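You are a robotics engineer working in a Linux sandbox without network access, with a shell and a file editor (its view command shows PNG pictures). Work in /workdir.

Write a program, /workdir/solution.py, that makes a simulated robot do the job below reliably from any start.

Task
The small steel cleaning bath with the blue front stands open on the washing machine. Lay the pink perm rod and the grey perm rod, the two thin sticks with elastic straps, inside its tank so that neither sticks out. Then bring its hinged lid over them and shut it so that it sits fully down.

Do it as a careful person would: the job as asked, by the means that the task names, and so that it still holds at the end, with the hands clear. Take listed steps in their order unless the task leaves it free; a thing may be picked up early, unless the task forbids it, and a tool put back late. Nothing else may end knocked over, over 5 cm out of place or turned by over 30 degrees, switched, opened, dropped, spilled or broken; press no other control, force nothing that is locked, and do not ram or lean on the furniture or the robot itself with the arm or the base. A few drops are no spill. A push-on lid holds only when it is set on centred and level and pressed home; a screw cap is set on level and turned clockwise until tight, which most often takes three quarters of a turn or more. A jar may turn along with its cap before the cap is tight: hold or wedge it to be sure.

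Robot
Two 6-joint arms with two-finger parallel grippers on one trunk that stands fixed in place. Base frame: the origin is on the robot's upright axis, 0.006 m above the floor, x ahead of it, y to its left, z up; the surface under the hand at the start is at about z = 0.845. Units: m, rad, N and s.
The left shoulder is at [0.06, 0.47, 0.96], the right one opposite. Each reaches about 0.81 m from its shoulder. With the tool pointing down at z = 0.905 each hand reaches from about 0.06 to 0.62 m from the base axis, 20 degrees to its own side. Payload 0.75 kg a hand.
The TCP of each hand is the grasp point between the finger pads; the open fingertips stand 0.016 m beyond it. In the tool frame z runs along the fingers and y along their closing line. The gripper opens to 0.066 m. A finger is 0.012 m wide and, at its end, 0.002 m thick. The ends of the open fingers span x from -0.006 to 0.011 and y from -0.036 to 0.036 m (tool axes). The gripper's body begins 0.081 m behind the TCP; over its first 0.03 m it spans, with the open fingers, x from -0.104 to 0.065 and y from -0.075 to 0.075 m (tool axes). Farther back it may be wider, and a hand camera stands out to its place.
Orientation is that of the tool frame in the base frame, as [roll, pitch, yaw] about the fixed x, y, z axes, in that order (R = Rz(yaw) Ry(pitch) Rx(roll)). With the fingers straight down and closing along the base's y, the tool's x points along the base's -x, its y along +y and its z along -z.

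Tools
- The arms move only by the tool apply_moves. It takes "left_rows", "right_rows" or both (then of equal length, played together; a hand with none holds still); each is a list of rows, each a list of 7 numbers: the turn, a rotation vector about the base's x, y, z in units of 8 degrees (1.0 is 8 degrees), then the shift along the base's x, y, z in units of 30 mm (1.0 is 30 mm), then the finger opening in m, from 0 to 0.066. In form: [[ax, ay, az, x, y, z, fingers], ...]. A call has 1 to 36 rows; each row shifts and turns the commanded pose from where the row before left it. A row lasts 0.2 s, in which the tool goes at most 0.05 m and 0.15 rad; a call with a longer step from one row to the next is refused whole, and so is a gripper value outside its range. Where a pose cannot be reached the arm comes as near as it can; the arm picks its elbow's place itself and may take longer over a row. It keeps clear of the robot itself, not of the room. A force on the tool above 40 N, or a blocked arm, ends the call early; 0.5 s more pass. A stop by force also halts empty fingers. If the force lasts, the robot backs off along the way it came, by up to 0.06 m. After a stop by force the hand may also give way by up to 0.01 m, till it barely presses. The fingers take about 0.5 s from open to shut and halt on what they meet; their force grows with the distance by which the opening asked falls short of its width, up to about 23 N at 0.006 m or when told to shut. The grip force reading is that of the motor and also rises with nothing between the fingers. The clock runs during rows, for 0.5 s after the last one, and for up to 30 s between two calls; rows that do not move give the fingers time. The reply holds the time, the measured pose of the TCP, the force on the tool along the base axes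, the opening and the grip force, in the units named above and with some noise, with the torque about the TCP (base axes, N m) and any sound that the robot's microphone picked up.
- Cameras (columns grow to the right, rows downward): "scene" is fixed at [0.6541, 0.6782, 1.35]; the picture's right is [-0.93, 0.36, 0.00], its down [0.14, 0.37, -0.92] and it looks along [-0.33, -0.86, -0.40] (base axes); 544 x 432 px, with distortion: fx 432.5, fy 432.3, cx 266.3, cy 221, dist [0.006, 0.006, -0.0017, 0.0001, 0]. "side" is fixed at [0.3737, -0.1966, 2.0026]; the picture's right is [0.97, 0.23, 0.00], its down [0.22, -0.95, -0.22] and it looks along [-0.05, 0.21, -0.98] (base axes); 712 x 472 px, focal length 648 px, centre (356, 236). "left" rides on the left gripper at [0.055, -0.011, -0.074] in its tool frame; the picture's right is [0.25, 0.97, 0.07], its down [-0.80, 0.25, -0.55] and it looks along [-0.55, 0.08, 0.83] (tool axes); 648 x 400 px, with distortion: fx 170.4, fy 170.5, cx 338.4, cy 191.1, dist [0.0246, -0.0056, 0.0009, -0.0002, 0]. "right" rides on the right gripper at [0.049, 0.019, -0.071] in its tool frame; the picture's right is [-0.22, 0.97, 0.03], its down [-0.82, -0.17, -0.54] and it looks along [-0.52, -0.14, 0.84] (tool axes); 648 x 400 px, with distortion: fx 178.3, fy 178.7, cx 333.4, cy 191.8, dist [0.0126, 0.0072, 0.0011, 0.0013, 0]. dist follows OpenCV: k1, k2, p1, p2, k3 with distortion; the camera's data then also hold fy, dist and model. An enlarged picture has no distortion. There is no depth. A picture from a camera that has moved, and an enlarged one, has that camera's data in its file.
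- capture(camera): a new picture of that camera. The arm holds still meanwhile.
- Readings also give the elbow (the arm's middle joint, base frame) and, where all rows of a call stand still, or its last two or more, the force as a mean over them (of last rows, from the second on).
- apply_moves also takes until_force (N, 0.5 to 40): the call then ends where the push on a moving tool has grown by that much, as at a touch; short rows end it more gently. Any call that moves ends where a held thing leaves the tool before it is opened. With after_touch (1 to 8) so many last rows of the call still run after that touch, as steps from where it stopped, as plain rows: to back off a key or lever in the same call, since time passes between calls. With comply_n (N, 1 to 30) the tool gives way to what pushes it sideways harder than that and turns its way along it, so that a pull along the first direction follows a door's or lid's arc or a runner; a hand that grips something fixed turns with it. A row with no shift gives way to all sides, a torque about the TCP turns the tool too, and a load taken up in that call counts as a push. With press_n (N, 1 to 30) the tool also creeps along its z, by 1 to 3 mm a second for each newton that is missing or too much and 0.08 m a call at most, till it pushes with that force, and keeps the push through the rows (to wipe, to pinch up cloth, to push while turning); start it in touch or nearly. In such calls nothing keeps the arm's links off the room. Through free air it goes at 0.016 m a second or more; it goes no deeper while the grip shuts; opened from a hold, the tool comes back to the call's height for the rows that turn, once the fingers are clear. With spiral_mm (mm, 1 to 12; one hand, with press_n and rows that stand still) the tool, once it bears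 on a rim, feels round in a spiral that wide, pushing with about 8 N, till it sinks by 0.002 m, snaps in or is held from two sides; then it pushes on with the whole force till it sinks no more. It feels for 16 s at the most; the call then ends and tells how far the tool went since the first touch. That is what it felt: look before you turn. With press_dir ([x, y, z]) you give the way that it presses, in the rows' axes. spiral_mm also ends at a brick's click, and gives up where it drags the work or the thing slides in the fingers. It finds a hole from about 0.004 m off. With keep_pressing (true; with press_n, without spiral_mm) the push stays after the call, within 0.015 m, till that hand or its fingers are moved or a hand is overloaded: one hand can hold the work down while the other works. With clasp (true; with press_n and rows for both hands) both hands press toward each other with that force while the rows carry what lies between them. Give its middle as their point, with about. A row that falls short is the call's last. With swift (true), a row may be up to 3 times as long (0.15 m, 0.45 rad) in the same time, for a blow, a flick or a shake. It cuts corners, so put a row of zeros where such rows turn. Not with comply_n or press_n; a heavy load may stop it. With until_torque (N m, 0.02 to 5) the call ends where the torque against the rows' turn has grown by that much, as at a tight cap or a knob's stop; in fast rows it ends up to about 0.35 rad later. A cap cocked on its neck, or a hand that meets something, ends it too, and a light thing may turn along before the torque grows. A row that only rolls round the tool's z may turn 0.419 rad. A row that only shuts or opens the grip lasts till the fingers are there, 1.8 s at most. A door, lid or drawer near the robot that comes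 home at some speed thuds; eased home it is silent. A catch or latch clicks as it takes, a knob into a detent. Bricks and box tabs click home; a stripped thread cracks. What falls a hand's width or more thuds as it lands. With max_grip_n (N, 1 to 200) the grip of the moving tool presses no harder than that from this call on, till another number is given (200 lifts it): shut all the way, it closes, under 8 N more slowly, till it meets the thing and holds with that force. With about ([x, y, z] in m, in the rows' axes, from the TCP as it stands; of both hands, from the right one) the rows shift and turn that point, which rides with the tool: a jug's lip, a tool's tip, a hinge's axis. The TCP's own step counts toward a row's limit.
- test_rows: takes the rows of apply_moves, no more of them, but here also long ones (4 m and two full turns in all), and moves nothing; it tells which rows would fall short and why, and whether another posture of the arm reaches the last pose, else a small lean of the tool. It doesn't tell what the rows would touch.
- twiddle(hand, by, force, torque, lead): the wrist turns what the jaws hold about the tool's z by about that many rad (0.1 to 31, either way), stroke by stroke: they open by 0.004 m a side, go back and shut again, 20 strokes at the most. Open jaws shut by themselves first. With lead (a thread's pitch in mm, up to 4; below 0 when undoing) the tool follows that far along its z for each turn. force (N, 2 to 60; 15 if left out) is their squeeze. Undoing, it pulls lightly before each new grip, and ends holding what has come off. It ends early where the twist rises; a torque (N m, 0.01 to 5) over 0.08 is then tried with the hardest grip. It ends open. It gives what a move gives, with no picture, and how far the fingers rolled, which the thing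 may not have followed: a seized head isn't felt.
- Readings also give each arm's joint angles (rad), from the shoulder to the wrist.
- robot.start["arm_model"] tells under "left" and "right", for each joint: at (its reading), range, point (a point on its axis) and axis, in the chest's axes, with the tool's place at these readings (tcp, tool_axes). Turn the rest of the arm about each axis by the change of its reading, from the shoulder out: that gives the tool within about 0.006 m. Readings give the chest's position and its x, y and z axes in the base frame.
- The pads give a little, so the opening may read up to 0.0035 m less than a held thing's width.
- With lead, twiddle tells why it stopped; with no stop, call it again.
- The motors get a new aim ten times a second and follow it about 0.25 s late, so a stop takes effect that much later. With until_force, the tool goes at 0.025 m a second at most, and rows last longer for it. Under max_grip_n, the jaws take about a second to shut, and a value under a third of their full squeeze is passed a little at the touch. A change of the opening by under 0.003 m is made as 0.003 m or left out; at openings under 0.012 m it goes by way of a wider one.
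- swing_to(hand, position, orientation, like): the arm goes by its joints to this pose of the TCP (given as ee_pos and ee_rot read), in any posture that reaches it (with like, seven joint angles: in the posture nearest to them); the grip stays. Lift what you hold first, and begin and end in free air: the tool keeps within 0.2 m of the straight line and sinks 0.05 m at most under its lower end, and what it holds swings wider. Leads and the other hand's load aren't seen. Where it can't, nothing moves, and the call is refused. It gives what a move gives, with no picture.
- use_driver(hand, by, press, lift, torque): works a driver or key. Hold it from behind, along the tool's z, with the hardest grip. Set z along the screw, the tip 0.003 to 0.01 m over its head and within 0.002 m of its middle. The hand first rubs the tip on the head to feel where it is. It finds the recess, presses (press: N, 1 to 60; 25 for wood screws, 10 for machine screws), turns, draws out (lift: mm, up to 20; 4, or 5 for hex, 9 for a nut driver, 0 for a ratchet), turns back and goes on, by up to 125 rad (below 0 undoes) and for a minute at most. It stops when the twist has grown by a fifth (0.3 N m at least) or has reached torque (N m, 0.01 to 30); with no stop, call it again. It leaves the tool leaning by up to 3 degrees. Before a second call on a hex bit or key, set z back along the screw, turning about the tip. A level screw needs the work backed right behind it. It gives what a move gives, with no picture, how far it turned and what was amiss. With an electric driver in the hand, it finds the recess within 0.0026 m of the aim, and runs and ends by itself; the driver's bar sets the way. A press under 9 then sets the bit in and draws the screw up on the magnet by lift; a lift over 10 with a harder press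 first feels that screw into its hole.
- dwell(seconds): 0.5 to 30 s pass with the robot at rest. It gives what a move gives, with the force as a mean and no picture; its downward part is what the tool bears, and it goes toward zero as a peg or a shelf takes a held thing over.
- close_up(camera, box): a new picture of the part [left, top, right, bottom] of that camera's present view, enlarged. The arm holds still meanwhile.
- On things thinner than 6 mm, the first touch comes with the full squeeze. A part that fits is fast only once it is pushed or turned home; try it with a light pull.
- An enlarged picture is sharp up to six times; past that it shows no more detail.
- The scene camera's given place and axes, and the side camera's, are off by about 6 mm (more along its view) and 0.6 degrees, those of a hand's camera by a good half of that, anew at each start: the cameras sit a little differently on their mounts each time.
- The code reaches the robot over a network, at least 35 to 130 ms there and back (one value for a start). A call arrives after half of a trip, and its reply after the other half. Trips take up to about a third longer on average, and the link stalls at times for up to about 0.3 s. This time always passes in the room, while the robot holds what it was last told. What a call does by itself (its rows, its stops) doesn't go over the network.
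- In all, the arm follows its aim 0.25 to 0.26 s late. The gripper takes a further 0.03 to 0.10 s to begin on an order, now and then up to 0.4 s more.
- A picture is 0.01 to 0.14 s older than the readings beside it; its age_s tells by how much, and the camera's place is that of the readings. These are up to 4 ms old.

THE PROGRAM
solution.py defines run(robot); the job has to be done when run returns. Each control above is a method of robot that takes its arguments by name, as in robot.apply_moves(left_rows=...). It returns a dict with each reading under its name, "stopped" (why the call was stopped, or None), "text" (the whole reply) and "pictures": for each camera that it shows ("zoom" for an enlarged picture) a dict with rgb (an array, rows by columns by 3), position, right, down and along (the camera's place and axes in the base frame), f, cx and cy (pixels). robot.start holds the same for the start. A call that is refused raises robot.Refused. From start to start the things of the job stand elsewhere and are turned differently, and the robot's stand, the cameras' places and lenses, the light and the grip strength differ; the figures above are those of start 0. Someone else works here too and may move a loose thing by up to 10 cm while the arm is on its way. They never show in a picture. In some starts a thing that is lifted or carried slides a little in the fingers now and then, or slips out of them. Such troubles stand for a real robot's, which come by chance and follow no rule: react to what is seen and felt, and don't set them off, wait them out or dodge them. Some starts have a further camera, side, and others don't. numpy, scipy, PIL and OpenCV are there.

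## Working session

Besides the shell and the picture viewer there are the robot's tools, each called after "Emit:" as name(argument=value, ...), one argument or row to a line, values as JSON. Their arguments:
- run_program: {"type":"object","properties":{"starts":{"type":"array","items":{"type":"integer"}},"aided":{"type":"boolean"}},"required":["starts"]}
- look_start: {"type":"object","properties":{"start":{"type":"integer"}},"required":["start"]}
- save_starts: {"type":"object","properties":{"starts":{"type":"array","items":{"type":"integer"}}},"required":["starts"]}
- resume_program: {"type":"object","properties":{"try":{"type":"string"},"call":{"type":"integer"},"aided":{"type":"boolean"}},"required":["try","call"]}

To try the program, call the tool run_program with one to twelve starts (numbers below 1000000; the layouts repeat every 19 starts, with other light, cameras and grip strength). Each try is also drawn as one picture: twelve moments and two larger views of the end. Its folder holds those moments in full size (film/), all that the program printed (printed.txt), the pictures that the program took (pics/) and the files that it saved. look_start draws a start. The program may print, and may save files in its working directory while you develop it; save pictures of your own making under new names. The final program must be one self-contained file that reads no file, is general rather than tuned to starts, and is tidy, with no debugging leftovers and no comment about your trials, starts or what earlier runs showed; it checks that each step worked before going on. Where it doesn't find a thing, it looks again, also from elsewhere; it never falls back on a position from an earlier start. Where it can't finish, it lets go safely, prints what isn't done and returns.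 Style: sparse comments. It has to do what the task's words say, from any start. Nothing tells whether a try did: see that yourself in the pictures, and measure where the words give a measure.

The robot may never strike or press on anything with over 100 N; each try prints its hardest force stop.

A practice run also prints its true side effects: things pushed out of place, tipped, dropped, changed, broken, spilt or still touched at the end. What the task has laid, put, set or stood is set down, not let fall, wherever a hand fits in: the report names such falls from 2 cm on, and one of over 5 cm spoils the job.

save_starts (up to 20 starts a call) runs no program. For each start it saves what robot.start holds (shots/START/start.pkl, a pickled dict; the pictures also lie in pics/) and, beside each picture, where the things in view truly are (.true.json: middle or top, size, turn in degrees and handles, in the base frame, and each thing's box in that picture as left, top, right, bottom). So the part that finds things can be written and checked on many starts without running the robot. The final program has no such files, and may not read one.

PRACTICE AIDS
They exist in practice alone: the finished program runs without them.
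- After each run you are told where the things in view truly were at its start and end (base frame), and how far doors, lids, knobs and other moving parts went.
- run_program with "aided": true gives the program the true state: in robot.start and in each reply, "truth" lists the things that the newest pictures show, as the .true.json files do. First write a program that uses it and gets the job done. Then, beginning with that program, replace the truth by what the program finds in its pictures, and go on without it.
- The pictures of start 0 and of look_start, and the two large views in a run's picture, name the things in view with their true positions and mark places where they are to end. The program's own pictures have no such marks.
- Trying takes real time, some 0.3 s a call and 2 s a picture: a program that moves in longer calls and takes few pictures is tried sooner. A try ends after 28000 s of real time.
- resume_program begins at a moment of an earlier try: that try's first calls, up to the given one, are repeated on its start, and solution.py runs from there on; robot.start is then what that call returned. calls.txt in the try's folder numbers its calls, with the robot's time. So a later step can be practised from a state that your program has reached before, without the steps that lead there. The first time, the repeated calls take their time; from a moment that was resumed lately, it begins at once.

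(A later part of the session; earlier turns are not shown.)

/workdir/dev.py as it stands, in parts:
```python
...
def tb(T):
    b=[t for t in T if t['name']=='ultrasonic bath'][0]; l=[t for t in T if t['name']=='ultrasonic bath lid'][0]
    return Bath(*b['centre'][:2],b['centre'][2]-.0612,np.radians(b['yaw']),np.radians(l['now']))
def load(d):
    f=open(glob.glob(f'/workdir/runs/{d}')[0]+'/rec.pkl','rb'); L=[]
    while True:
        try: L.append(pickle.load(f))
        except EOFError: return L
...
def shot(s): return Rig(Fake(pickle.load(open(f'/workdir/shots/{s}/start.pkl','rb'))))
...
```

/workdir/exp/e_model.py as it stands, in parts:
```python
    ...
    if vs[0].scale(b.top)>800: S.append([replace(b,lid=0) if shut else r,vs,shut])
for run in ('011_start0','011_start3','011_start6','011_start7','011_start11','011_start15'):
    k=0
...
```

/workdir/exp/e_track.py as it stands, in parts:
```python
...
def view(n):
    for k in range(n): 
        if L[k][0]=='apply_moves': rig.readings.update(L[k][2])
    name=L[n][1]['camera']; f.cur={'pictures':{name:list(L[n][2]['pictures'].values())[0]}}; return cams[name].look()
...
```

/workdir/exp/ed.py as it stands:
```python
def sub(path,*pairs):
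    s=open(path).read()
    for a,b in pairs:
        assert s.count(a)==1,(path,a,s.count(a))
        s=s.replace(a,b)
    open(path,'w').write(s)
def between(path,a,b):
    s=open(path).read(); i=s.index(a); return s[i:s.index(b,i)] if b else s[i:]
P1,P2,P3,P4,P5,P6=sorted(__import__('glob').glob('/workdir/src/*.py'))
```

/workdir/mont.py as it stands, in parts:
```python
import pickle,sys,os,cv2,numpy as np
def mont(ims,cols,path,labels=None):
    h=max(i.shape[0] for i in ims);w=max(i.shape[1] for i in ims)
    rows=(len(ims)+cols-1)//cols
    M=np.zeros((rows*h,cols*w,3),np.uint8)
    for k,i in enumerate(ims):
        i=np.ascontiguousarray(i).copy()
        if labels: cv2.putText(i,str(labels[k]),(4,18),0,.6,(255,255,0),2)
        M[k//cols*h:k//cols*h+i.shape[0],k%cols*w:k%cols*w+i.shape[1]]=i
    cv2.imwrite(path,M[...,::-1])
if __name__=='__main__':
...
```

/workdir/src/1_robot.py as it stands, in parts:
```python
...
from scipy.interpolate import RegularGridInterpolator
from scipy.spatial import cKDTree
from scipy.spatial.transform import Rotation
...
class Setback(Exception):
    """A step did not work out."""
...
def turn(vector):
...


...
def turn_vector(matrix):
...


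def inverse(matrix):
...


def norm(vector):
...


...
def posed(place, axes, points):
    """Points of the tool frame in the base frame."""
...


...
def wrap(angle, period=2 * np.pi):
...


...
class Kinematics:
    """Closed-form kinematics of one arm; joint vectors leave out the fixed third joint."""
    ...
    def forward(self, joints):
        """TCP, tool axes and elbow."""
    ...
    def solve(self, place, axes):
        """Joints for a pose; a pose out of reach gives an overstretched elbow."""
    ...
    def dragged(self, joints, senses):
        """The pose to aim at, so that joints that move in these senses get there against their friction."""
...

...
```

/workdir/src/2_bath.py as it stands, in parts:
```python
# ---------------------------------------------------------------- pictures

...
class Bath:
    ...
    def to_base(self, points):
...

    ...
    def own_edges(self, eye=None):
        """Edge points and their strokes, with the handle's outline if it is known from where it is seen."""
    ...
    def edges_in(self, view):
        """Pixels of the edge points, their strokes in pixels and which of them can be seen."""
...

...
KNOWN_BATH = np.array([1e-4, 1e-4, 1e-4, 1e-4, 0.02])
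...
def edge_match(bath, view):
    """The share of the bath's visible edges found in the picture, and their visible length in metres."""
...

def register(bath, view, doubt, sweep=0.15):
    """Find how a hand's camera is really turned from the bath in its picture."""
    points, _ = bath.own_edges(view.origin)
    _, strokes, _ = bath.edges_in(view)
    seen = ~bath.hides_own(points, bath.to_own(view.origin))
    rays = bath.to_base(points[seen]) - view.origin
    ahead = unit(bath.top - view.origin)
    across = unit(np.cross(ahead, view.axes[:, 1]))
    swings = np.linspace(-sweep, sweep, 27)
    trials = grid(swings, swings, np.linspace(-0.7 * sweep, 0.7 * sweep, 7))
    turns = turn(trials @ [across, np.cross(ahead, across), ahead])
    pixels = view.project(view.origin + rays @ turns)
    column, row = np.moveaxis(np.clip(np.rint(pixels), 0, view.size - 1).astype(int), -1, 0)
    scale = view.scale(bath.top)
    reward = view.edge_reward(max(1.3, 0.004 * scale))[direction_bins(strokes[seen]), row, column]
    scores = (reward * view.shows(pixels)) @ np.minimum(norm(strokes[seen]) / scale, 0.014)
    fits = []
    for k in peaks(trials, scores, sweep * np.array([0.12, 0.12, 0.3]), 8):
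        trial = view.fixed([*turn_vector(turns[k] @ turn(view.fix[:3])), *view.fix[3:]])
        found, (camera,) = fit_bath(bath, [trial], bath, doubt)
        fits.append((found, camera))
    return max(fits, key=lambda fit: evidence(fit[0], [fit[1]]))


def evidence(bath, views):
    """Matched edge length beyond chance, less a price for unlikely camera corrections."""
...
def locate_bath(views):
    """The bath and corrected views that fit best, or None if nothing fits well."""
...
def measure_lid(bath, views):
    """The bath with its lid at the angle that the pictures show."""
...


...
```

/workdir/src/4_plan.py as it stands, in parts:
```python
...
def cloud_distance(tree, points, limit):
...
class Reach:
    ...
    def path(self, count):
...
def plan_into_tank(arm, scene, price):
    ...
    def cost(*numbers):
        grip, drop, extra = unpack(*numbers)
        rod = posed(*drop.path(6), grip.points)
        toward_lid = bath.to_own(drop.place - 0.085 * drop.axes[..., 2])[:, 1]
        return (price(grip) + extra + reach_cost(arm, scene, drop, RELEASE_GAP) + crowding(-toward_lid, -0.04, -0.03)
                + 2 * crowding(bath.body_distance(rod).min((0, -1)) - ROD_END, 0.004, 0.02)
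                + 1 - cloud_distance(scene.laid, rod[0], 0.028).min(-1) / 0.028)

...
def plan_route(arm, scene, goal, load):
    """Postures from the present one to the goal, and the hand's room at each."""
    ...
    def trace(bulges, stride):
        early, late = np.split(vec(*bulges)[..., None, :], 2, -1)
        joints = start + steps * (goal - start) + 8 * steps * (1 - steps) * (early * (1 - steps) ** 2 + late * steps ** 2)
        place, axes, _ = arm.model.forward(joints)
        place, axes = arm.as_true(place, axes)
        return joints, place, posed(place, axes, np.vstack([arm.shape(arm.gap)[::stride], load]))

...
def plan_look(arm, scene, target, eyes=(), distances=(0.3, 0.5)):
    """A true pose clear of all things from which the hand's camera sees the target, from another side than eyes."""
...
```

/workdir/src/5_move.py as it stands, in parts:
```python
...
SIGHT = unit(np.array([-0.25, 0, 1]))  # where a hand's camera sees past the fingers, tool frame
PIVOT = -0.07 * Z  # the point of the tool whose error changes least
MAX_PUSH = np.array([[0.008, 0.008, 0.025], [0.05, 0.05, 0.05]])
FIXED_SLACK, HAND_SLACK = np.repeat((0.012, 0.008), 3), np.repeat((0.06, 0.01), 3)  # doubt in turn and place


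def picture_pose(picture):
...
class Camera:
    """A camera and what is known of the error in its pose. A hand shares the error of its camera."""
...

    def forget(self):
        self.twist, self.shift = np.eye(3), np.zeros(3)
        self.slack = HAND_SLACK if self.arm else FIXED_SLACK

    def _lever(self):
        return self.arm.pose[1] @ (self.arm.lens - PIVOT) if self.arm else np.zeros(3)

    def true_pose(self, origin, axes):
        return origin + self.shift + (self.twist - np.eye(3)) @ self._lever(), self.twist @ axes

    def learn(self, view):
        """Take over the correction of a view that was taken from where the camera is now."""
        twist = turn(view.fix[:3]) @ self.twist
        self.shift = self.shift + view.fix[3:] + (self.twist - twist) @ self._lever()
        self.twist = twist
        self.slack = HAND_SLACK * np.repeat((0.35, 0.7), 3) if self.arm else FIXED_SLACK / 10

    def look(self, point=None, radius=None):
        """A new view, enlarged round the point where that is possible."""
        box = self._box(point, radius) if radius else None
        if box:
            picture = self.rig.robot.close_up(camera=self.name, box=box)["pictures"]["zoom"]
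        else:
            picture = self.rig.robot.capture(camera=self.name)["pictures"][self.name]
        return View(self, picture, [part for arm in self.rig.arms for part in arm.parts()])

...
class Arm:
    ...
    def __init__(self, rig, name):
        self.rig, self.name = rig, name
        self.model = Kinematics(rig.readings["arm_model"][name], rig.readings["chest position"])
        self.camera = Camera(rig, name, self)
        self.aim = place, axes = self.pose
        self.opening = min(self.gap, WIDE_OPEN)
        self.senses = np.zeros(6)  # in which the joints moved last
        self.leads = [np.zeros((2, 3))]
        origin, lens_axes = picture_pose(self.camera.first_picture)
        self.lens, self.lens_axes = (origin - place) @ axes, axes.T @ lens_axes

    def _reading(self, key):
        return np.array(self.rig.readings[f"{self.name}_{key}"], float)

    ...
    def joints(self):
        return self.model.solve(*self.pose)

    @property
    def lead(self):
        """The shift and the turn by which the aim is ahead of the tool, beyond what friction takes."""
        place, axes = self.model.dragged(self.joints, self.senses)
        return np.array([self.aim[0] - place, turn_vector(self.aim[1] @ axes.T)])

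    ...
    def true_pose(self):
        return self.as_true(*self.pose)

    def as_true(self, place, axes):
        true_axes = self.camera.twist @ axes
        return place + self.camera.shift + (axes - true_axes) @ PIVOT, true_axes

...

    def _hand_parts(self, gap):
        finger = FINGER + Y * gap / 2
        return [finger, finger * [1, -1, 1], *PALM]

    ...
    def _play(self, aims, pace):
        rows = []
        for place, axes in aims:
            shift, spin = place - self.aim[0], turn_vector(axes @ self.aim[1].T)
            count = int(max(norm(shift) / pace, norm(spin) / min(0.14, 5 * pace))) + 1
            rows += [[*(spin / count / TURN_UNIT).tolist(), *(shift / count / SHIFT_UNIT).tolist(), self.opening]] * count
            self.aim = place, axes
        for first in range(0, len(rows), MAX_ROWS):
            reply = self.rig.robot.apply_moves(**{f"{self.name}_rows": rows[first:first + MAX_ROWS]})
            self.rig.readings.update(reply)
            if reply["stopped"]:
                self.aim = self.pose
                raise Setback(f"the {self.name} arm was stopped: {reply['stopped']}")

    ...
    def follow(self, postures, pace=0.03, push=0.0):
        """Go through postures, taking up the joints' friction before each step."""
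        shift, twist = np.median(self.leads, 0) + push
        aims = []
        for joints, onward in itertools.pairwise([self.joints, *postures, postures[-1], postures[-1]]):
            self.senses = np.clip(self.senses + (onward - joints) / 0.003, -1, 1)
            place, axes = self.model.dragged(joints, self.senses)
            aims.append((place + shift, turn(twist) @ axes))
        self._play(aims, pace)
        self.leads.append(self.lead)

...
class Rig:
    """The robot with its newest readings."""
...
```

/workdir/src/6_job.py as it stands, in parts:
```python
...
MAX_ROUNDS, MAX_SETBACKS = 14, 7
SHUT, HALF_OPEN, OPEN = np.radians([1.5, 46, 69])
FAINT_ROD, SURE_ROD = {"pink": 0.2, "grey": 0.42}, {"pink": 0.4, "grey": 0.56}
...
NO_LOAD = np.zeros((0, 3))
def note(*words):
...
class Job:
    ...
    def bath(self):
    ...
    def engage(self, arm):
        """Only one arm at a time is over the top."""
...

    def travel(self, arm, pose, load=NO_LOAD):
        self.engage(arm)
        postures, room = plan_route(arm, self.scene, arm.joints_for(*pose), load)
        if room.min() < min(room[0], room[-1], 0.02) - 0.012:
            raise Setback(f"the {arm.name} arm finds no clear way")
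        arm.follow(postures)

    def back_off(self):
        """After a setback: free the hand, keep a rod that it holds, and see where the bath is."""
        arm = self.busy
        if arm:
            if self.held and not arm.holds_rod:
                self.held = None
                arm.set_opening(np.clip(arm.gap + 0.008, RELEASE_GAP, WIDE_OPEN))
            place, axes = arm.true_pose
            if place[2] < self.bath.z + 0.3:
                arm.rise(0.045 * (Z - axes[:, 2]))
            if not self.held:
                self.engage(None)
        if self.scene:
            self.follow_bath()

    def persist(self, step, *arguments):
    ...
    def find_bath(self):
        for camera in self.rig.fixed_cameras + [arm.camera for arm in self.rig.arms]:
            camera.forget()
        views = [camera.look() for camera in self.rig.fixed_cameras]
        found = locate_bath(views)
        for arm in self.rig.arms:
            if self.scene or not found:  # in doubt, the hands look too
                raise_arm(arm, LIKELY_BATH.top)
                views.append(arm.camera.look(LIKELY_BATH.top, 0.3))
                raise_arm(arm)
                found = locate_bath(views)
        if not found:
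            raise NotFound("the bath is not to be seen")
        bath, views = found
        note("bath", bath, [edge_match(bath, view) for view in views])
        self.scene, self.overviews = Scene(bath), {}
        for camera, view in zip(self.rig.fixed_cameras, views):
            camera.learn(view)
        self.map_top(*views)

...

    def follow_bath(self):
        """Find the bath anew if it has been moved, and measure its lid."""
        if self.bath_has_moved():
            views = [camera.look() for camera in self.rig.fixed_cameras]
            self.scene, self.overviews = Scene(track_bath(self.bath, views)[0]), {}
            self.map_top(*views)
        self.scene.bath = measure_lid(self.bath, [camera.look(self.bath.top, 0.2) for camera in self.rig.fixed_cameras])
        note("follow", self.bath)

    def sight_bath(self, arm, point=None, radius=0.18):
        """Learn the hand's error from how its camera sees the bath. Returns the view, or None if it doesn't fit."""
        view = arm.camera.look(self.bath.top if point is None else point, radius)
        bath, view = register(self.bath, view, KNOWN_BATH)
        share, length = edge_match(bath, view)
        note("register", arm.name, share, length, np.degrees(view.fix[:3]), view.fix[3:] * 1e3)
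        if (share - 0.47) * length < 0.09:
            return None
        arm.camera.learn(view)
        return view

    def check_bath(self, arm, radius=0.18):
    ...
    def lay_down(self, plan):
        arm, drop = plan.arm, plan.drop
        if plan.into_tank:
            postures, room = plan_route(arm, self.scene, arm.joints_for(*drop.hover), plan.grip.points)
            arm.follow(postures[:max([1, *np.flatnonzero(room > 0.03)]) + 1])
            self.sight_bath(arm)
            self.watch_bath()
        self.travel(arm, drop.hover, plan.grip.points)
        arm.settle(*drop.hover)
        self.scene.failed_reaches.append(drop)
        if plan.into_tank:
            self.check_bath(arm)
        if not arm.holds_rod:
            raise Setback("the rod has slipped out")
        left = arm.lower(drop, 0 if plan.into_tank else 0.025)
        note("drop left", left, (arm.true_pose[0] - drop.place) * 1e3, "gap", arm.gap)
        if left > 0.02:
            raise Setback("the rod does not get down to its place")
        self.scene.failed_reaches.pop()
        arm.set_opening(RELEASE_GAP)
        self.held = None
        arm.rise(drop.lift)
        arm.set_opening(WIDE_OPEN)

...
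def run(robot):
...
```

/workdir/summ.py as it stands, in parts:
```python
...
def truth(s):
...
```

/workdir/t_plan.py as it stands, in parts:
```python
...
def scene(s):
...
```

```bash
cd /workdir && for s in 3 0 6 7 11 15; do echo "== $s"; grep -E "s (plan|hover off|touch|drop left|slide|in tank)" runs/011_start$s/log.txt | sed -E 's/ +[0-9]+s / /; s/ +/ /g' | cut -c1-80 | tr '\n' ';'; echo; done
```

```text
== 3
 18 plan left 0.4296 5.089 <off 9 pitch 31> False 0.02988; 20 hover off [-0.3 7.7 0. ] 2.596 lean 0 fix [ 2. -8.5 -10.5]; 23 hover off [-0.278 -0.731 0. ] -1.1 lean 0 fix [ 0.7 0.5 -2.1]; 34 touch 0.002926; 50 drop left 0.006399 [ 0.7 -2.2 6.4] gap 0.0111; 62 plan left 0.5209 6.765 <off 18 pitch 29> True 0.008251; 62 plan right 0.1053 3.237 <off -8 pitch -30> True 0.01199; 65 hover off [-9.9 13.2 0. ] 2.527 lean 0 fix [ 9.9 -13.2 0. ]; 67 hover off [-0.913 1.368 0. ] 0.35 lean 0 fix [ 0.913 -1.368 0. ]; 80 touch -0.005394;100 drop left 0.00077 [0.131 0.428 0.77 ] gap 0.0127;107 in tank <pink [0.526 0.032 0.946] 11 h38.7 m0.84> [0.516 0.028 0.946];113 plan right 0.01585 4.233 <off -18 pitch 21> True 0.01268;116 hover off [-5.6 0.2 0. ] 0.8279 lean 0 fix [ 6.4 -0.1 3.9];127 touch 0.003629;147 drop left -0.0007304 [-1.135 -1.043 -0.73 ] gap 0.0109;154 in tank <grey [0.519 0.036 0.946] 30 h31.9 m0.31> [0.517 0.02 0.946];154 in tank <grey [ 0.524 -0.013 0.946] 10 h33.5 m0.55> [0.517 0.02 0.946];155 in tank <pink [0.524 0.049 0.946] 25 h38.8 m0.78> [0.516 0.028 0.946];
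== 0
 15 plan left 0.1055 1.695 <off -0 pitch 27> True 0.01665; 17 hover off [-6.1 6.9 0. ] -0.2656 lean 7 fix [ 5.2 -7.4 -6. ]; 19 hover off [-0.185 -0.059 0. ] 0.3348 lean 7 fix [ 0.047 -0.092 -1.123]; 29 touch 0.001547; 49 drop left -0.001009 [ 0.5 -1.6 -1. ] gap 0.012; 56 in tank <pink [0.379 0.011 0.935] 14 h40.0 m0.79> [0.375 0.014 0.935]; 62 plan right 0.4939 1.904 <off 0 pitch -7> True 0.02124; 64 hover off [-3.9 -1. 0. ] -1.238 lean -14 fix [ 4.6 2.2 -2.4]; 76 touch -0.006013; 95 drop left -0.001322 [-0.668 -1.433 -1.322] gap 0.0115;102 in tank <grey [0.395 0.058 0.935] 151 h40.7 m0.55> [0.389 0.059 0.935];103 in tank <pink [0.378 0.01 0.935] 13 h40.5 m0.69> [0.375 0.014 0.935];
== 6
 17 plan left 1.175e-32 0.7065 <off -0 pitch -2> True 0.01743; 20 hover off [3. 1. 0.] 1.029 lean 0 fix [-3.5 0.5 -3.6]; 31 touch -0.0001729; 51 drop left 0.0001536 [0.439 0.397 0.154] gap 0.0116; 58 in tank <pink [0.417 0.017 0.94 ] 45 h40.3 m0.80> [0.42 0.021 0.94 ]; 65 plan right 1.175e-32 1.942 <off -0 pitch 21> True 0.01807; 67 hover off [-5.3 -1.6 0. ] -0.8167 lean 0 fix [ 5.4 0.9 -7.2]; 78 touch 0.0005223; 97 drop left 0.0002338 [ 0.699 -0.572 0.234] gap 0.0116;104 in tank <grey [0.391 0.025 0.94 ] 165 h32.8 m0.30> [0.395 0.021 0.94 ];104 in tank <grey [0.394 0.023 0.94 ] 165 h39.6 m0.33> [0.395 0.021 0.94 ];104 in tank <grey [0.382 0.081 0.94 ] 24 h37.6 m0.23> [0.395 0.021 0.94 ];106 in tank <grey [0.364 0.028 0.94 ] 153 h42.6 m0.33> [0.395 0.021 0.94 ];106 in tank <grey [0.394 0.023 0.94 ] 163 h42.9 m0.29> [0.395 0.021 0.94 ];106 in tank <grey [0.369 0.036 0.94 ] 141 h43.0 m0.37> [0.395 0.021 0.94 ];106 in tank <grey [0.398 0.089 0.94 ] 39 h37.3 m0.29> [0.395 0.021 0.94 ];106 in tank <grey [0.408 0.021 0.94 ] 167 h34.1 m0.25> [0.395 0.021 0.94 ];108 in tank <grey [0.414 0.022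 0.94 ] 167 h42.0 m0.35> [0.395 0.021 0.94 ];108 in tank <grey [0.384 0.03 0.94 ] 172 h38.1 m0.31> [0.395 0.021 0.94 ];108 in tank <grey [0.392 0.028 0.94 ] 163 h33.2 m0.36> [0.395 0.021 0.94 ];108 in tank <grey [0.427 0.021 0.94 ] 167 h34.3 m0.31> [0.395 0.021 0.94 ];111 in tank <grey [0.393 0.023 0.94 ] 154 h43.4 m0.47> [0.395 0.021 0.94 ];112 in tank <pink [0.426 0.023 0.94 ] 49 h39.8 m0.76> [0.42 0.021 0.94 ];
== 7
 23 plan right 0.0791 2.439 <off -9 pitch 24> True 0.01568; 25 hover off [-18.7 17.5 0. ] 0.8152 lean -7 fix [ 18.7 -17.5 0. ]; 27 hover off [ 5.1 -7.7 0. ] -2.085 lean -7 fix [-5.1 7.7 0. ]; 29 hover off [2.7 9.2 0. ] 1.793 lean -7 fix [-2.7 -9.2 0. ]; 50 plan right 0.3213 2.988 <off -18 pitch 12> True 0.01694; 52 hover off [-10.7 12.2 0. ] 0.19 lean 7 fix [ 12.2 -7.3 -16.6]; 54 hover off [1.5 3. 0. ] 0.4212 lean 7 fix [-0. -1. -8.5]; 65 touch -0.002551; 85 drop left -0.002262 [-1.6 -0.8 -2.3] gap 0.0115; 92 in tank <pink [0.492 0.051 0.941] 19 h38.9 m0.76> [0.496 0.042 0.941]; 98 plan left 1.175e-32 1.841 <off -10 pitch 21> True 0.01747; 98 plan right 2.688 5.752 <off -18 pitch 24> True 0.01512;100 hover off [-3.4 1. 0. ] -1.375 lean 0 fix [ 3. -1.4 -3.2];112 touch -0.003105;132 drop left -0.0003506 [-0.46 0.476 -0.351] gap 0.0115;139 in tank <grey [0.486 0.001 0.941] 158 h40.5 m0.48> [ 0.489 -0.001 0.941];140 in tank <pink [0.493 0.052 0.941] 18 h39.0 m0.54> [0.496 0.042 0.941];
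== 11
 21 plan left 1.175e-32 2.301 <off -0 pitch 2> False 0.03294; 24 hover off [-21.1 6.1 0. ] 1.276 lean 0 fix [20.1 -6.6 4.6]; 26 hover off [0.772 0.671 0. ] 0.5987 lean 0 fix [-1.8 -0.9 2.9]; 37 touch 0.003317; 53 drop left 0.003905 [ 0.7 -0.2 3.9] gap 0.0112; 65 plan left 0.00658 6.761 <off -27 pitch 30> True 0.008875; 65 plan right 0.2937 1.766 <off -9 pitch -12> True 0.0171; 69 hover off [ 0.5 -5.5 0. ] -0.6516 lean -14 fix [-0.2 5.8 -0.6]; 80 touch -0.001952; 99 drop left 0.0007667 [ 1.312 -0.03 0.767] gap 0.0126;106 in tank <pink [ 0.516 -0.093 0.928] 96 h38.0 m0.75> [ 0.515 -0.093 0.928];118 plan right 0.3682 2.144 <off -9 pitch -18> True 0.01616;121 hover off [-6.4 0.5 0. ] -1.573 lean 14 fix [ 6.5 -0.5 -0.1];123 hover off [ 0.287 -0.411 0. ] 0.014 lean 14 fix [-0.316 0.395 0.044];134 touch -0.0006935;153 drop left -0.0001123 [-0.554 0.903 -0.112] gap 0.0112;160 in tank <grey [ 0.545 -0.067 0.928] 90 h38.2 m0.48> [ 0.542 -0.07 0.928];161 in tank <pink [ 0.514 -0.094 0.928] 95 h38.4 m0.58> [ 0.515 -0.093 0.928];
== 15
 21 plan left 0.4275 1.052 <off -3 pitch 18> True 0.02043; 23 hover off [-0.9 -1.9 0. ] -0.7304 lean 14 fix [1.3 1.6 1.4]; 34 touch -0.0004425; 35 slide [0.02 0. 0. ]; 59 drop left -2.094e-05 [-0.772 -0.298 -0.021] gap 0.0113; 66 in tank <pink [0.426 0.096 0.937] 33 h39.2 m0.84> [0.422 0.098 0.937]; 72 plan left 5.802 7.724 <off -16 pitch -24> True 0.0162; 72 plan right 0.00658 3.564 <off -0 pitch -7> False 0.03923; 74 hover off [1.233 0.7 0. ] -1.419 lean 0 fix [-1.1 0.1 -1.7]; 85 touch 0.0003647;100 drop left 0.003016 [1.4 2.7 3. ] gap 0.0115;112 plan left 1.49 2.454 <off -9 pitch 12> True 0.02005;112 plan right 0.0281 9.12 <off 26 pitch 27> True 0.008523;116 hover off [-3.5 5.2 0. ] 0.4444 lean -22 fix [ 3.7 -4.8 -1.3];119 hover off [ 0.467 -0.25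 0. ] -0.3184 lean -22 fix [-0.377 0.397 -0.539];129 touch 8.32e-05;149 drop left 0.0004063 [0.176 0.238 0.406] gap 0.0113;156 in tank <grey [0.422 0.124 0.937] 35 h39.2 m0.56> [0.419 0.124 0.937];157 in tank <pink [0.426 0.095 0.937] 33 h39.2 m0.84> [0.422 0.098 0.937];
```

```bash
cd /workdir && cat > exp/mk_err.py <<'E'
import sys; sys.path.insert(0,'/workdir')
from dev import *
import re
def one(run):
    L=load(run); s=int(run.split('start')[1]); B=tb(truth(s))
    log=open(f'runs/{run}/log.txt').read().split('\n')
    lids=[(int(l.split()[0]),float(re.search(r'lid ([-\d.]+)>',l)[1])) for l in log if ' follow ' in l]
    regs=[int(l.split()[0]) for l in log if ' register ' in l]
    class F:
        start=L[0][2]
        def capture(s,camera): return s.cur
    f=F(); rig=Rig(f); arms={a.name:a for a in rig.arms}; out=[]; prev={}; shut=0
    for n,(name,k,o) in enumerate(L):
        if name=='apply_moves':
            a=arms[[x for x in k][0][:-5]]; prev[a.name]=a.joints; rig.readings.update(o)
        if n in regs:
            a=arms[k['camera']]; f.cur={'pictures':{a.name:list(o['pictures'].values())[0]}}
            lid=([B.lid]+[np.radians(x)*(x>12) for m,x in lids if m<n and x<80])[-1]; shut+=lid==0
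            if shut>2: break
            b,v=register(replace(B,lid=lid),a.camera.look(),KNOWN_BATH,.2); sh,ln=edge_match(b,v)
            P=b.to_base(b.own_edges(v.origin)[0])[b.edges_in(v)[2]]
            out.append(dict(run=run,arm=a.name,n=n,q=a.joints,q0=prev.get(a.name),sh=sh,ln=ln,go=v.given_origin,ga=v.given_axes,o=v.origin,a=v.axes,P=P[::6],K=a.model.__dict__))
    return out
from multiprocessing import Pool
D=sum(Pool(2).map(one,[r for r in sorted(os.listdir('runs')) if r.startswith('011')]),[])
pickle.dump(D,open('exp/err.pkl','wb'))
for key in sorted({(d['run'],d['arm']) for d in D}): print(key,' '.join(f"{d['sh']:.2f}" for d in D if (d['run'],d['arm'])==key))
np.set_printoptions(precision=1,suppress=True)
for d in D:
    if d['run'] in('011_start7','011_start11') and d['arm']=='right': print(d['n'],np.degrees(d['q']).round(),'%.2f %.1f'%(d['sh'],d['ln']),np.degrees(turn_vector(d['a']@d['ga'].T)),(d['o']-d['go'])*1e3)
E
export OMP_NUM_THREADS=1 OPENBLAS_NUM_THREADS=1; time python exp/mk_err.py
```

```text
('011_start0', 'left') 0.67 0.77 0.82 0.83 0.87 0.81
('011_start0', 'right') 0.69 0.64 0.81 0.82 0.85 0.84 0.74 0.67 0.71
('011_start11', 'left') 0.69 0.54 0.70 0.76 0.67
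('011_start11', 'right') 0.70 0.74 0.79 0.85 0.63 0.73 0.67 0.84 0.84 0.86 0.87 0.82 0.75
('011_start15', 'left') 0.82 0.71 0.66 0.72 0.84 0.81 0.85 0.84 0.82 0.82 0.82 0.84 0.82
('011_start15', 'right') 0.68 0.81 0.67
('011_start3', 'left') 0.69 0.67 0.69 0.75 0.81
('011_start3', 'right') 0.77 0.72 0.72 0.71 0.72 0.60 0.80 0.79 0.80 0.80 0.76 0.74
('011_start6', 'left') 0.77 0.67 0.83 0.80 0.88 0.76 0.78 0.81 0.81
('011_start6', 'right') 0.68 0.67 0.84 0.84 0.82 0.77 0.79 0.75 0.76
('011_start7', 'left') 0.77 0.66 0.85 0.86 0.82 0.82 0.81 0.81 0.80
('011_start7', 'right') 0.72 0.57 0.73 0.64 0.31 0.69 0.80 0.81 0.81 0.82
9 [27.  7. 63. 19. 88. 54.] 0.70 2.6 [ 1.  -2.3 -0.3] [-5.4 -2.3 -5.9]
87 [ 43.  28.  58.  -6.  75. -55.] 0.74 1.4 [ 1.5 -1.4  0.6] [-1.1  1.1 -5.8]
90 [ 44.  27.  59.  -6.  74. -54.] 0.79 1.4 [ 0.5 -0.7  0.7] [ 0.6  3.4 -2.7]
106 [ 44.  26.  61.  -7.  73. -54.] 0.85 1.6 [-0.1 -0.4  0.6] [ 0.6  5.  -0.7]
111 [12.  9. 76. 21. 98. 31.] 0.63 1.6 [ 1.5 -0.3 -0.4] [ 2.8 -4.3 -9.2]
114 [ 84.  -1. 105. -49.  92. -36.] 0.73 2.3 [-0.   0.2  1. ] [-0.6  3.5 -4.6]
117 [-50. -40. 136.  49.  99. -31.] 0.67 2.3 [-0.8 -0.5 -0.9] [-4.  -2.5 -1.3]
141 [ 44.  30.  57.  -6.  67. -54.] 0.84 0.9 [ 0.6 -0.6  0.9] [ 1.   3.6 -2. ]
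144 [ 43.  30.  55.  -6.  68. -54.] 0.84 0.9 [ 0.7 -0.5  1. ] [ 1.7  3.4 -1.8]
160 [ 43.  30.  56.  -6.  68. -53.] 0.86 1.0 [ 0.7 -0.8  0.8] [ 0.5  3.7 -2.2]
161 [ 43.  30.  56.  -6.  68. -53.] 0.87 1.0 [ 0.7 -0.8  0.8] [ 0.6  3.6 -2.1]
163 [ 53.  13.  61. -21.  82. -55.] 0.82 2.4 [ 0.6 -0.7  0.8] [-0.2  3.1 -2.3]
184 [ 70.  19.  61. -45.  89. -52.] 0.75 2.9 [-0.2  0.2  1. ] [ 2.   6.2 -1.1]
10 [36. 12. 62. 25. 77. 62.] 0.72 3.6 [-4.5 -1.  -0.8] [6.6 8.  0.1]
16 [18.  0. 94. 26. 89. 30.] 0.57 1.6 [-6.7 -3.5  1. ] [ -8.2   3.7 -10.3]
19 [ 90.   9.  95. -44.  95. -32.] 0.73 2.7 [ 1.5 -6.8  3.7] [-8.2 13.2  8.3]
22 [-58. -48. 143.  41. 106. -37.] 0.64 2.9 [-4.9  5.4  0.8] [-16.6  -0.3  -7. ]
46 [19.  6. 89. 24. 92. 36.] 0.31 2.2 [ 0.7 -7.1  6.7] [ 9.5 -4.9  3. ]
49 [ 92.  10.  91. -41. 102. -34.] 0.69 2.5 [ 1.9 -7.1  3.2] [-8.5 14.   5.7]
72 [  51.   38.   45.   -7.   63. -140.] 0.80 1.3 [-1.  -5.   1.3] [-8.7  8.8  5.8]
76 [  50.   39.   43.   -4.   64. -144.] 0.81 1.4 [-1.3 -4.7  1.1] [-7.8  9.   5.3]
92 [  50.   38.   43.   -4.   64. -144.] 0.81 1.6 [-2.1 -4.4  1. ] [-7.6 11.6  7.1]
143 [35. 17. 61. 29. 76. 63.] 0.82 3.2 [-5.4 -3.1 -0.2] [-3.8 11.5 -5.1]
real	0m25.325s
user	0m43.699s
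sys	0m2.238s
```

```bash
cd /workdir && cat > exp/e_err.py <<'E'
import sys; sys.path.insert(0,'/workdir')
from dev import *
from scipy.optimize import least_squares
D=[d for d in pickle.load(open('exp/err.pkl','rb')) if d['sh']>.6]
np.set_printoptions(precision=1,suppress=True,linewidth=200)
for d in D:
    K=Kinematics.__new__(Kinematics); K.__dict__=d['K']; d['k']=K
    p,R,e=K.forward(d['q']); d['lens']=(d['go']-p)@R; d['la']=R.T@d['ga']
    def pot(q):
        p,R,e=K.forward(q); w=p-K.hand*R[:,2]
        return .8*(p+R@[-.01,0,-.12])[2]+.5*w[2]+.9*e[2]
    d['tau']=np.array([-(pot(d['q']+1e-4*s)-pot(d['q']))/1e-4*9.81 for s in np.eye(6)])
def cam(x,d):
    q=d['q']+x[:6]+x[12:18]*d['tau']+x[18:24]*np.tanh(d['tau']/.1)
    p,R,_=d['k'].forward(q)
    return p+R@(d['lens']+x[6:9]),R@turn(x[9:12])@d['la']
def res(x,d):
    o,a=cam(x,d); A=(d['P']-o)@a; B=(d['P']-d['o'])@d['a']; c=d['P'].mean(0)
    return np.r_[(A-B).mean(0)/.002,turn_vector(a@d['a'].T)/.008]
def fit(S,sig,mu): return mu+sig*least_squares(lambda u:np.concatenate([u]+[res(mu+u*sig,d) for d in S]),np.zeros(24),max_nfev=5).x
def err(x,d):
    o,a=cam(x,d); t=-d['la'].T@d['lens']
    return norm(o+a@t-d['o']-d['a']@t)*1e3,np.degrees(norm(turn_vector(a@d['a'].T)))
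keys=sorted({(d['run'],d['arm']) for d in D})
def uniq(S):
    U=[]
    for d in S:
        if all(np.abs(d['q']-u['q']).max()>.15 for u in U): U.append(d)
    return U
for name,sig in dict(off=[.015]*3+[.05]*3+[.003]*3+[.006]*3+[0]*12,flex=[.015]*3+[.05]*3+[.003]*3+[.006]*3+[0,.003,.005,.03,.03,0]+[0]*6,play=[.015]*3+[.05]*3+[.003]*3+[.006]*3+[0,.003,.005,.03,.03,0]+[0,0,0,.015,.015,.015]).items():
    sig=np.array(sig); E=[];E0=[];F=[]
    for key in keys:
        S=uniq([d for d in D if (d['run'],d['arm'])==key])
        for k in range(1,len(S)):
            E.append(err(fit(S[:k],sig,0),S[k])); a,b=S[k-1],S[k]; t=-b['la'].T@b['lens']; tw=a['a']@a['ga'].T
            E0.append((norm(b['go']+a['o']-a['go']+tw@b['ga']@t-b['o']-b['a']@t)*1e3,np.degrees(norm(turn_vector(tw@b['ga']@b['a'].T)))))
        x=fit(S,sig,0); F+=[err(x,d) for d in S]
        if name!='flex': print(key,len(S),np.degrees(x[:6]),x[6:9]*1e3,np.degrees(x[9:12]),np.degrees(x[13:17]),np.degrees(x[21:]))
    print(name,'pred',np.percentile(E,[50,90,100],axis=0).T,'const',np.percentile(E0,[50,90,100],axis=0).T,'fit',np.percentile(F,[50,90,100],axis=0).T)
E
python exp/e_err.py | tr -d '\n' | sed -E "s/(\('011|off pred|flex pred|play pred)/\n\1/g"
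```

```text
('011_start0', 'left') 4 [-0.2 -0.3 -0.3 -0.2  0.6 -4.8] [ 1.4  1.4 -1.8] [-0.2  0.2  0. ] [0. 0. 0. 0.] [0. 0. 0.]
('011_start0', 'right') 4 [-0.1  0.1  0.6 -1.   0.3  6.5] [-0.8 -0.4  4. ] [ 0.3 -0.   0.1] [0. 0. 0. 0.] [0. 0. 0.]
('011_start11', 'left') 4 [ 1.2  0.1  0.1 -2.8 -1.  -1.4] [ 4.3  0.8 -4.5] [-0.   0.5 -0. ] [0. 0. 0. 0.] [0. 0. 0.]
('011_start11', 'right') 7 [ 0.1  0.   0.6 -0.1 -1.5 -0.3] [ 0.1 -1.  -0.9] [-0.2 -0.1  0. ] [0. 0. 0. 0.] [0. 0. 0.]
('011_start15', 'left') 8 [ 0.1  0.1 -0.  -0.8  0.4  2.5] [-0.2  0.6 -1.8] [ 0.1  0.1 -0. ] [0. 0. 0. 0.] [0. 0. 0.]
('011_start15', 'right') 3 [ 0.1  0.   0.1 -0.1 -1.2 -2.9] [-0.3 -0.2  0.4] [ 0.1  0.2 -0. ] [0. 0. 0. 0.] [0. 0. 0.]
('011_start3', 'left') 5 [ 0.7  0.4 -0.6 -4.1  2.3 -3.8] [0.4 1.8 3.4] [-0.2 -0.   0. ] [0. 0. 0. 0.] [0. 0. 0.]
('011_start3', 'right') 7 [-1.  -0.  -0.1  1.7  1.7  0.8] [1.5 0.5 1.4] [-0.1  0.2  0. ] [0. 0. 0. 0.] [0. 0. 0.]
('011_start6', 'left') 4 [ 1.2  0.2 -0.4 -2.5 -0.9  1.9] [ 1.3 -2.4 -2.5] [-0.2 -0.1 -0. ] [0. 0. 0. 0.] [0. 0. 0.]
('011_start6', 'right') 7 [ 0.1  0.2 -0.  -1.   0.6  2. ] [ 3.9 -0.4 -5.3] [-0.2 -0.2  0. ] [0. 0. 0. 0.] [0. 0. 0.]
('011_start7', 'left') 5 [ 0.2 -0.2  0.3  0.4 -1.   1.2] [ 2.3 -0.2 -1.9] [-0.   0.5 -0. ] [0. 0. 0. 0.] [0. 0. 0.]
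('011_start7', 'right') 4 [ 2.2  0.1  0.1 -6.  -1.3  1.2] [ 0.1  0.6 -2.2] [1.  0.5 0. ] [0. 0. 0. 0.] [0. 0. 0.]
off pred [[ 5.1 10.3 18.7] [ 0.9  2.1  4.5]] const [[ 7.2 20.  42.8] [ 2.   5.2 14.1]] fit [[ 3.1  7.7 10.3] [ 0.7  1.5  3.8]]
flex pred [[ 5.7 11.6 19.6] [ 1.1  2.3  4.5]] const [[ 7.2 20.  42.8] [ 2.   5.2 14.1]] fit [[ 3.1  7.4 10.3] [ 0.7  1.4  3.8]]
('011_start0', 'left') 4 [-0.1 -0.2 -0.1 -0.6  0.9 -4.8] [ 0.9  1.4 -1.9] [-0.2  0.1  0. ] [-0.  -0.1 -0.8 -0.3] [-0.3 -0.1  0.2]
('011_start0', 'right') 4 [-0.  -0.   0.2 -0.9  0.1  6.5] [-1.1 -0.5  4. ] [ 0.3 -0.   0.1] [-0.   0.1 -0.3  0.2] [0.3 0.  0.1]
('011_start11', 'left') 4 [ 1.2 -0.  -0.2 -2.7 -0.7 -1.3] [ 4.2  1.  -4.9] [-0.   0.4 -0. ] [ 0.1 -0.   1.2 -0.4] [-0.1  0.1 -0. ]
('011_start11', 'right') 7 [ 0.1 -0.2  0.4 -0.  -1.7 -0.3] [ 0.4 -1.1 -2.4] [-0.2 -0.1  0. ] [ 0.   0.2  0.2 -1.2] [-0.  -0.  -0.5]
('011_start15', 'left') 8 [ 0.2  0.3 -0.1 -1.   0.4  2.4] [-0.2  0.8 -2.3] [ 0.2  0.1 -0. ] [-0.   0.  -0.5  0.2] [-0.  -0.1  0.5]
('011_start15', 'right') 3 [ 0.1 -0.2  0.1 -0.3 -1.1 -2.9] [ 0.2 -0.1  0.2] [ 0.1  0.1 -0. ] [ 0.  -0.  -0.8  0.1] [-0.1  0.  -0.3]
('011_start3', 'left') 5 [ 0.6  0.7 -0.3 -4.   2.2 -3.9] [0.6 1.6 3.1] [-0.2 -0.   0. ] [-0.  -0.1 -0.5 -0.4] [ 0.2  0.3 -0.6]
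('011_start3', 'right') 7 [-0.9  0.3 -0.1  1.6  1.6  1.1] [0.8 0.6 2.2] [-0.2  0.   0. ] [-0.  -0.1  1.9  0.5] [-0.7  0.5  0.1]
('011_start6', 'left') 4 [ 1.2 -0.3 -0.4 -2.5 -0.8  1.9] [ 1.1 -2.2 -2.5] [-0.2 -0.1 -0. ] [ 0.1 -0.   0.6 -1.8] [-0.1  0.4  0.1]
('011_start6', 'right') 7 [ 0.1  0.1 -0.2 -0.9  0.6  2. ] [ 4.3 -0.2 -5. ] [-0.2 -0.1  0. ] [ 0.  -0.  -0.9  0.7] [0.3 0.  0.4]
('011_start7', 'left') 5 [ 0.4 -0.1  0.2  0.2 -1.   1.4] [ 2.3 -0.3 -1.9] [ 0.   0.5 -0. ] [-0.   0.1  0.7  0.1] [-0.  -0.4 -0.2]
('011_start7', 'right') 4 [ 2.2 -0.3 -0.2 -5.9 -0.9  1.2] [-0.1  0.3 -2.6] [0.9 0.5 0. ] [ 0.1 -0.1  1.   0.1] [-0.2 -0.   0.5]
play pred [[ 5.7 11.6 20.9] [ 1.1  2.3  4.7]] const [[ 7.2 20.  42.8] [ 2.   5.2 14.1]] fit [[ 3.1  7.3 10.2] [ 0.7  1.3  3.7]]
```

```bash
cd /workdir && cat > /tmp/e.py <<'E'
exec(open('/workdir/exp/ed.py').read())
sub(P1,('from scipy.spatial import cKDTree','from scipy.optimize import least_squares\nfrom scipy.spatial import cKDTree'))
sub(P5,('PIVOT = -0.07 * Z  # the point of the tool whose error changes least\n',''),
('''  # doubt in turn and place
''','''  # doubt in turn and place
ARM_SLACK = np.array([0.02, 0.01, 0.01, 0.05, 0.035, 0.06, 0.012, 0.012, 0.006])  # in the joints' zeros and the base's place
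'''),
(between(P5,'    def _lever','    def look('),'''    def true_pose(self, origin, axes):
        if not self.arm:
            return origin + self.shift, self.twist @ axes
        (place, tool), (true_place, true_tool) = self.arm.pose, self.arm.true_pose
        return true_place + true_tool @ tool.T @ (origin - place), true_tool @ tool.T @ axes

    def learn(self, view):
        """Take over the correction of a view that was taken from where the camera is now."""
        self.twist, self.shift = turn(view.fix[:3]) @ self.twist, self.shift + view.fix[3:]
        self.slack = HAND_SLACK * np.repeat((0.35, 0.6), 3) if self.arm else FIXED_SLACK / 10

'''),
('''        self.camera = Camera(rig, name, self)
''','''        self.camera = Camera(rig, name, self)
        self.forget()
'''),
('''    def _reading(self, key):''','''    def forget(self):
        self.camera.forget()
        self.zeros, self.base_shift, self.bearings = np.zeros(6), np.zeros(3), []

    def calibrate(self, view, point):
        """Fit the joints' zero errors to all views that were corrected by a thing at a known point."""
        def misfit(errors):
            places, tools, _ = self.model.forward(postures + errors[:6])
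            return np.concatenate([(posed(places + errors[6:], tools, rays[:, None])[:, 0] - points).ravel() / 0.003,
                                   turn_vector(tools @ inverse(attitudes)).ravel() / 0.014, errors / ARM_SLACK])

        self.camera.learn(view)
        place, axes = self.true_pose
        self.bearings.append((self.model.solve(*self.pose), axes, (point - place) @ axes, point))
        postures, attitudes, rays, points = map(np.array, zip(*self.bearings))
        self.zeros, self.base_shift = np.split(least_squares(misfit, np.zeros(9), loss="soft_l1").x, [6])
        fitted_place, fitted_axes, _ = self.model.forward(self.joints)
        self.camera.twist = axes @ fitted_axes.T
        self.camera.shift = place - fitted_place + (axes - fitted_axes) @ self.lens

    def leave_posture(self):
        """Drop the part of the hand's correction that holds only where it was found."""
        self.camera.twist, self.camera.shift = np.eye(3), self.base_shift

    def _reading(self, key):'''),
('''        return self.model.solve(*self.pose)

''','''        return self.model.solve(*self.pose) + self.zeros

'''),
('self.model.dragged(self.joints, self.senses)','self.model.dragged(self.joints - self.zeros, self.senses)'),
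('self.model.dragged(joints, self.senses)','self.model.dragged(joints - self.zeros, self.senses)'),
('return self.as_true(*self.pose)','return self.true_pose_at(self.joints)'),
(between(P5,'    def as_true','    def _hand_parts'),'''    def true_pose_at(self, joints):
        place, axes, _ = self.model.forward(joints)
        true_axes = self.camera.twist @ axes
        return place + self.camera.shift + (axes - true_axes) @ self.lens, true_axes

    def joints_for(self, place, true_axes):
        axes = self.camera.twist.T @ true_axes
        return self.model.solve(place - self.camera.shift - (axes - true_axes) @ self.lens, axes)

'''))
sub(P4,('''        place, axes, _ = arm.model.forward(joints)
        place, axes = arm.as_true(place, axes)
''','''        place, axes = arm.true_pose_at(joints)
'''),
('+ 1 - cloud_distance(scene.laid, rod[0], 0.028).min(-1) / 0.028)','+ 1.5 * (1 - cloud_distance(scene.laid, rod[0], 0.024).min(-1) / 0.024))'))
sub(P6,('''        for camera in self.rig.fixed_cameras + [arm.camera for arm in self.rig.arms]:
            camera.forget()
''','''        for part in self.rig.fixed_cameras + self.rig.arms:
            part.forget()
'''),
('''        arm.camera.learn(view)
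        return view
''','''        arm.calibrate(view, self.bath.top)
        note("zeros", np.degrees(arm.zeros), arm.base_shift * 1e3)
        return view
'''),
(between(P6,'    def travel(','    def back_off'),'''    def travel(self, arm, pose, load=NO_LOAD, berth=-np.inf):
        """Go to a pose, or as far toward it as leaves the hand that berth."""
        self.engage(arm)
        if np.abs(arm.joints_for(*pose) - arm.joints).max() > 0.35:
            arm.leave_posture()
        postures, room = plan_route(arm, self.scene, arm.joints_for(*pose), load)
        if room.min() < min(room[0], room[-1], 0.02) - 0.012:
            raise Setback(f"the {arm.name} arm finds no clear way")
        arm.follow(postures[:max([1, *np.flatnonzero(room > berth)]) + 1])

'''),
('''            postures, room = plan_route(arm, self.scene, arm.joints_for(*drop.hover), plan.grip.points)
            arm.follow(postures[:max([1, *np.flatnonzero(room > 0.03)]) + 1])
''','''            self.travel(arm, drop.hover, plan.grip.points, 0.04)
'''),
('''    def follow_bath(self):''','''    def follow_bath(self, *hand_views):'''),
('''        self.scene.bath = measure_lid(self.bath, [camera.look(self.bath.top, 0.2) for camera in self.rig.fixed_cameras])
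''','''        views = [camera.look(self.bath.top, 0.2) for camera in self.rig.fixed_cameras]
        self.scene.bath = measure_lid(self.bath, [*views, *hand_views])
'''),
('''        self.engage(None)
        self.follow_bath()
        return end == 0 and self.bath.lid < SHUT
''','''        self.travel(arm, plan_look(arm, self.scene, self.bath.top + 0.1 * end * Z + 0.01 * Z, [self.bath.top + Z]))
        aslant = self.sight_bath(arm) if end == 0 else None
        self.engage(None)
        self.follow_bath(*filter(None, [aslant]))
        if self.bath.lid > (OPEN if end else SHUT):
            raise Setback(f"the lid still stands at {np.degrees(self.bath.lid):.0f} degrees")
        return end == 0
'''),
('np.radians([1.5, 46, 69])','np.radians([2, 46, 69])'))
sub(P6,('''        self.travel(arm, plan_look(arm, self.scene, self.bath.top + 0.1 * end * Z + 0.01 * Z, [self.bath.top + Z]))
        aslant = self.sight_bath(arm) if end == 0 else None
        self.engage(None)
        self.follow_bath(*filter(None, [aslant]))
''','''        hand_views = []
        if end == 0:
            self.travel(arm, plan_look(arm, self.scene, self.bath.top + 0.01 * Z, [self.bath.top + Z]))
            hand_views += filter(None, [self.sight_bath(arm)])
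        self.engage(None)
        self.follow_bath(*hand_views)
'''))
E
python /tmp/e.py; grep -n "as_true\|PIVOT" src/*.py; cat > t_bath.py <<'E'
from dev import *
def one(s):
    rig=shot(s); B=tb(truth(s)); out=f'{s}'; V=[c.look() for c in rig.fixed_cameras]; bad=False; E=[]
    for vs in(V,V[:1]):
        r=locate_bath(vs)
        if not r: out+=' | NONE'; bad=True; E.append([np.nan]*4); continue
        b,w=r; e=[norm((b.foot-B.foot)[:2])*1e3,(b.z-B.z)*1e3,np.degrees(wrap(b.yaw-B.yaw)),np.degrees(b.lid-B.lid)]; E.append(e)
        out+=f' | {np.round(e,1)} ev{evidence(b,w):.2f}'; bad|=e[0]>25 or abs(e[1])>10 or abs(e[2])>2 or abs(e[3])>2.5 or evidence(b,w)<.4
    return out if bad else '',E
if __name__=='__main__':
    from multiprocessing import Pool
    R=Pool(2).map(one,sys.argv[1:] or sorted(map(int,os.listdir('shots'))))
    print('\n'.join(o for o,_ in R if o)); print(np.sqrt(np.nanmean(np.array([e for _,e in R])**2,0)))
E
export OMP_NUM_THREADS=1 OPENBLAS_NUM_THREADS=1; time python t_bath.py
```

```text
5 | [ 4.4  3.8 -0.1  1. ] ev1.88 | [16.5  3.   1.   3.1] ev0.92
6 | [14.6 -7.8 -0.6 -0.1] ev1.72 | [  7.7  -6.7  -2.7 -17.2] ev0.34
9 | [18.9 -5.4  0.1 -1. ] ev1.76 | [26.8 -4.6  0.4 -0.5] ev0.74
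12 | [ 7.8 -1.4  0.2  0.2] ev1.60 | [  30.4   -1.6 -179.9    5.4] ev0.52
13 | [ 7.7 -7.8  0.2 -1.5] ev2.30 | [ 9.4 -9.8  0.8 -3.5] ev1.41
16 | [7.2 1.3 0.3 0.2] ev1.02 | NONE
21 | [10.7  2.7  0.1 -0.4] ev1.92 | [28.6  5.5  0.2 -0.2] ev0.59
25 | [12.  -6.9 -0.2 -0.5] ev1.52 | [61.3 -8.7 -0.6  3.6] ev0.62
27 | [ 9.7  6.9 -0.2 -0.1] ev1.91 | [14.9 13.1 -0.2  0.5] ev0.85
32 | [ 6.7 -7.3 -0.2 -0.2] ev2.36 | [  5.8 -11.1   0.2   1. ] ev1.33
33 | [ 5.8 -2.6 -0.9  0.2] ev1.49 | NONE
34 | [12.1  0.2 -0.7  0.3] ev1.54 | [28.   6.9 -0.1  0.9] ev0.67
38 | [11.9 -2.1  0.7  0.3] ev2.09 | [28.3  1.6  1.  -0.7] ev0.81
500004 | [17.9  1.5  0.1  0.1] ev1.75 | [27.7  2.9  0.4 -0.8] ev0.96
500010 | [ 21.2 -10.3  -0.3   0.1] ev2.00 | [20.9 -8.3 -0.  -2.5] ev0.57
500019 | [25.8  0.5  0.3  2. ] ev2.16 | [10.6  5.2 -0.7  0.3] ev0.81
500020 | [15.9  0.9 -0.4 -0.6] ev1.98 | [32.3  4.6 -1.1  0.1] ev1.12
[[11.019  4.025  0.366  0.536]
 [18.715  5.075 24.488  2.716]]
real	4m11.144s
user	7m52.844s
sys	0m17.210s
```

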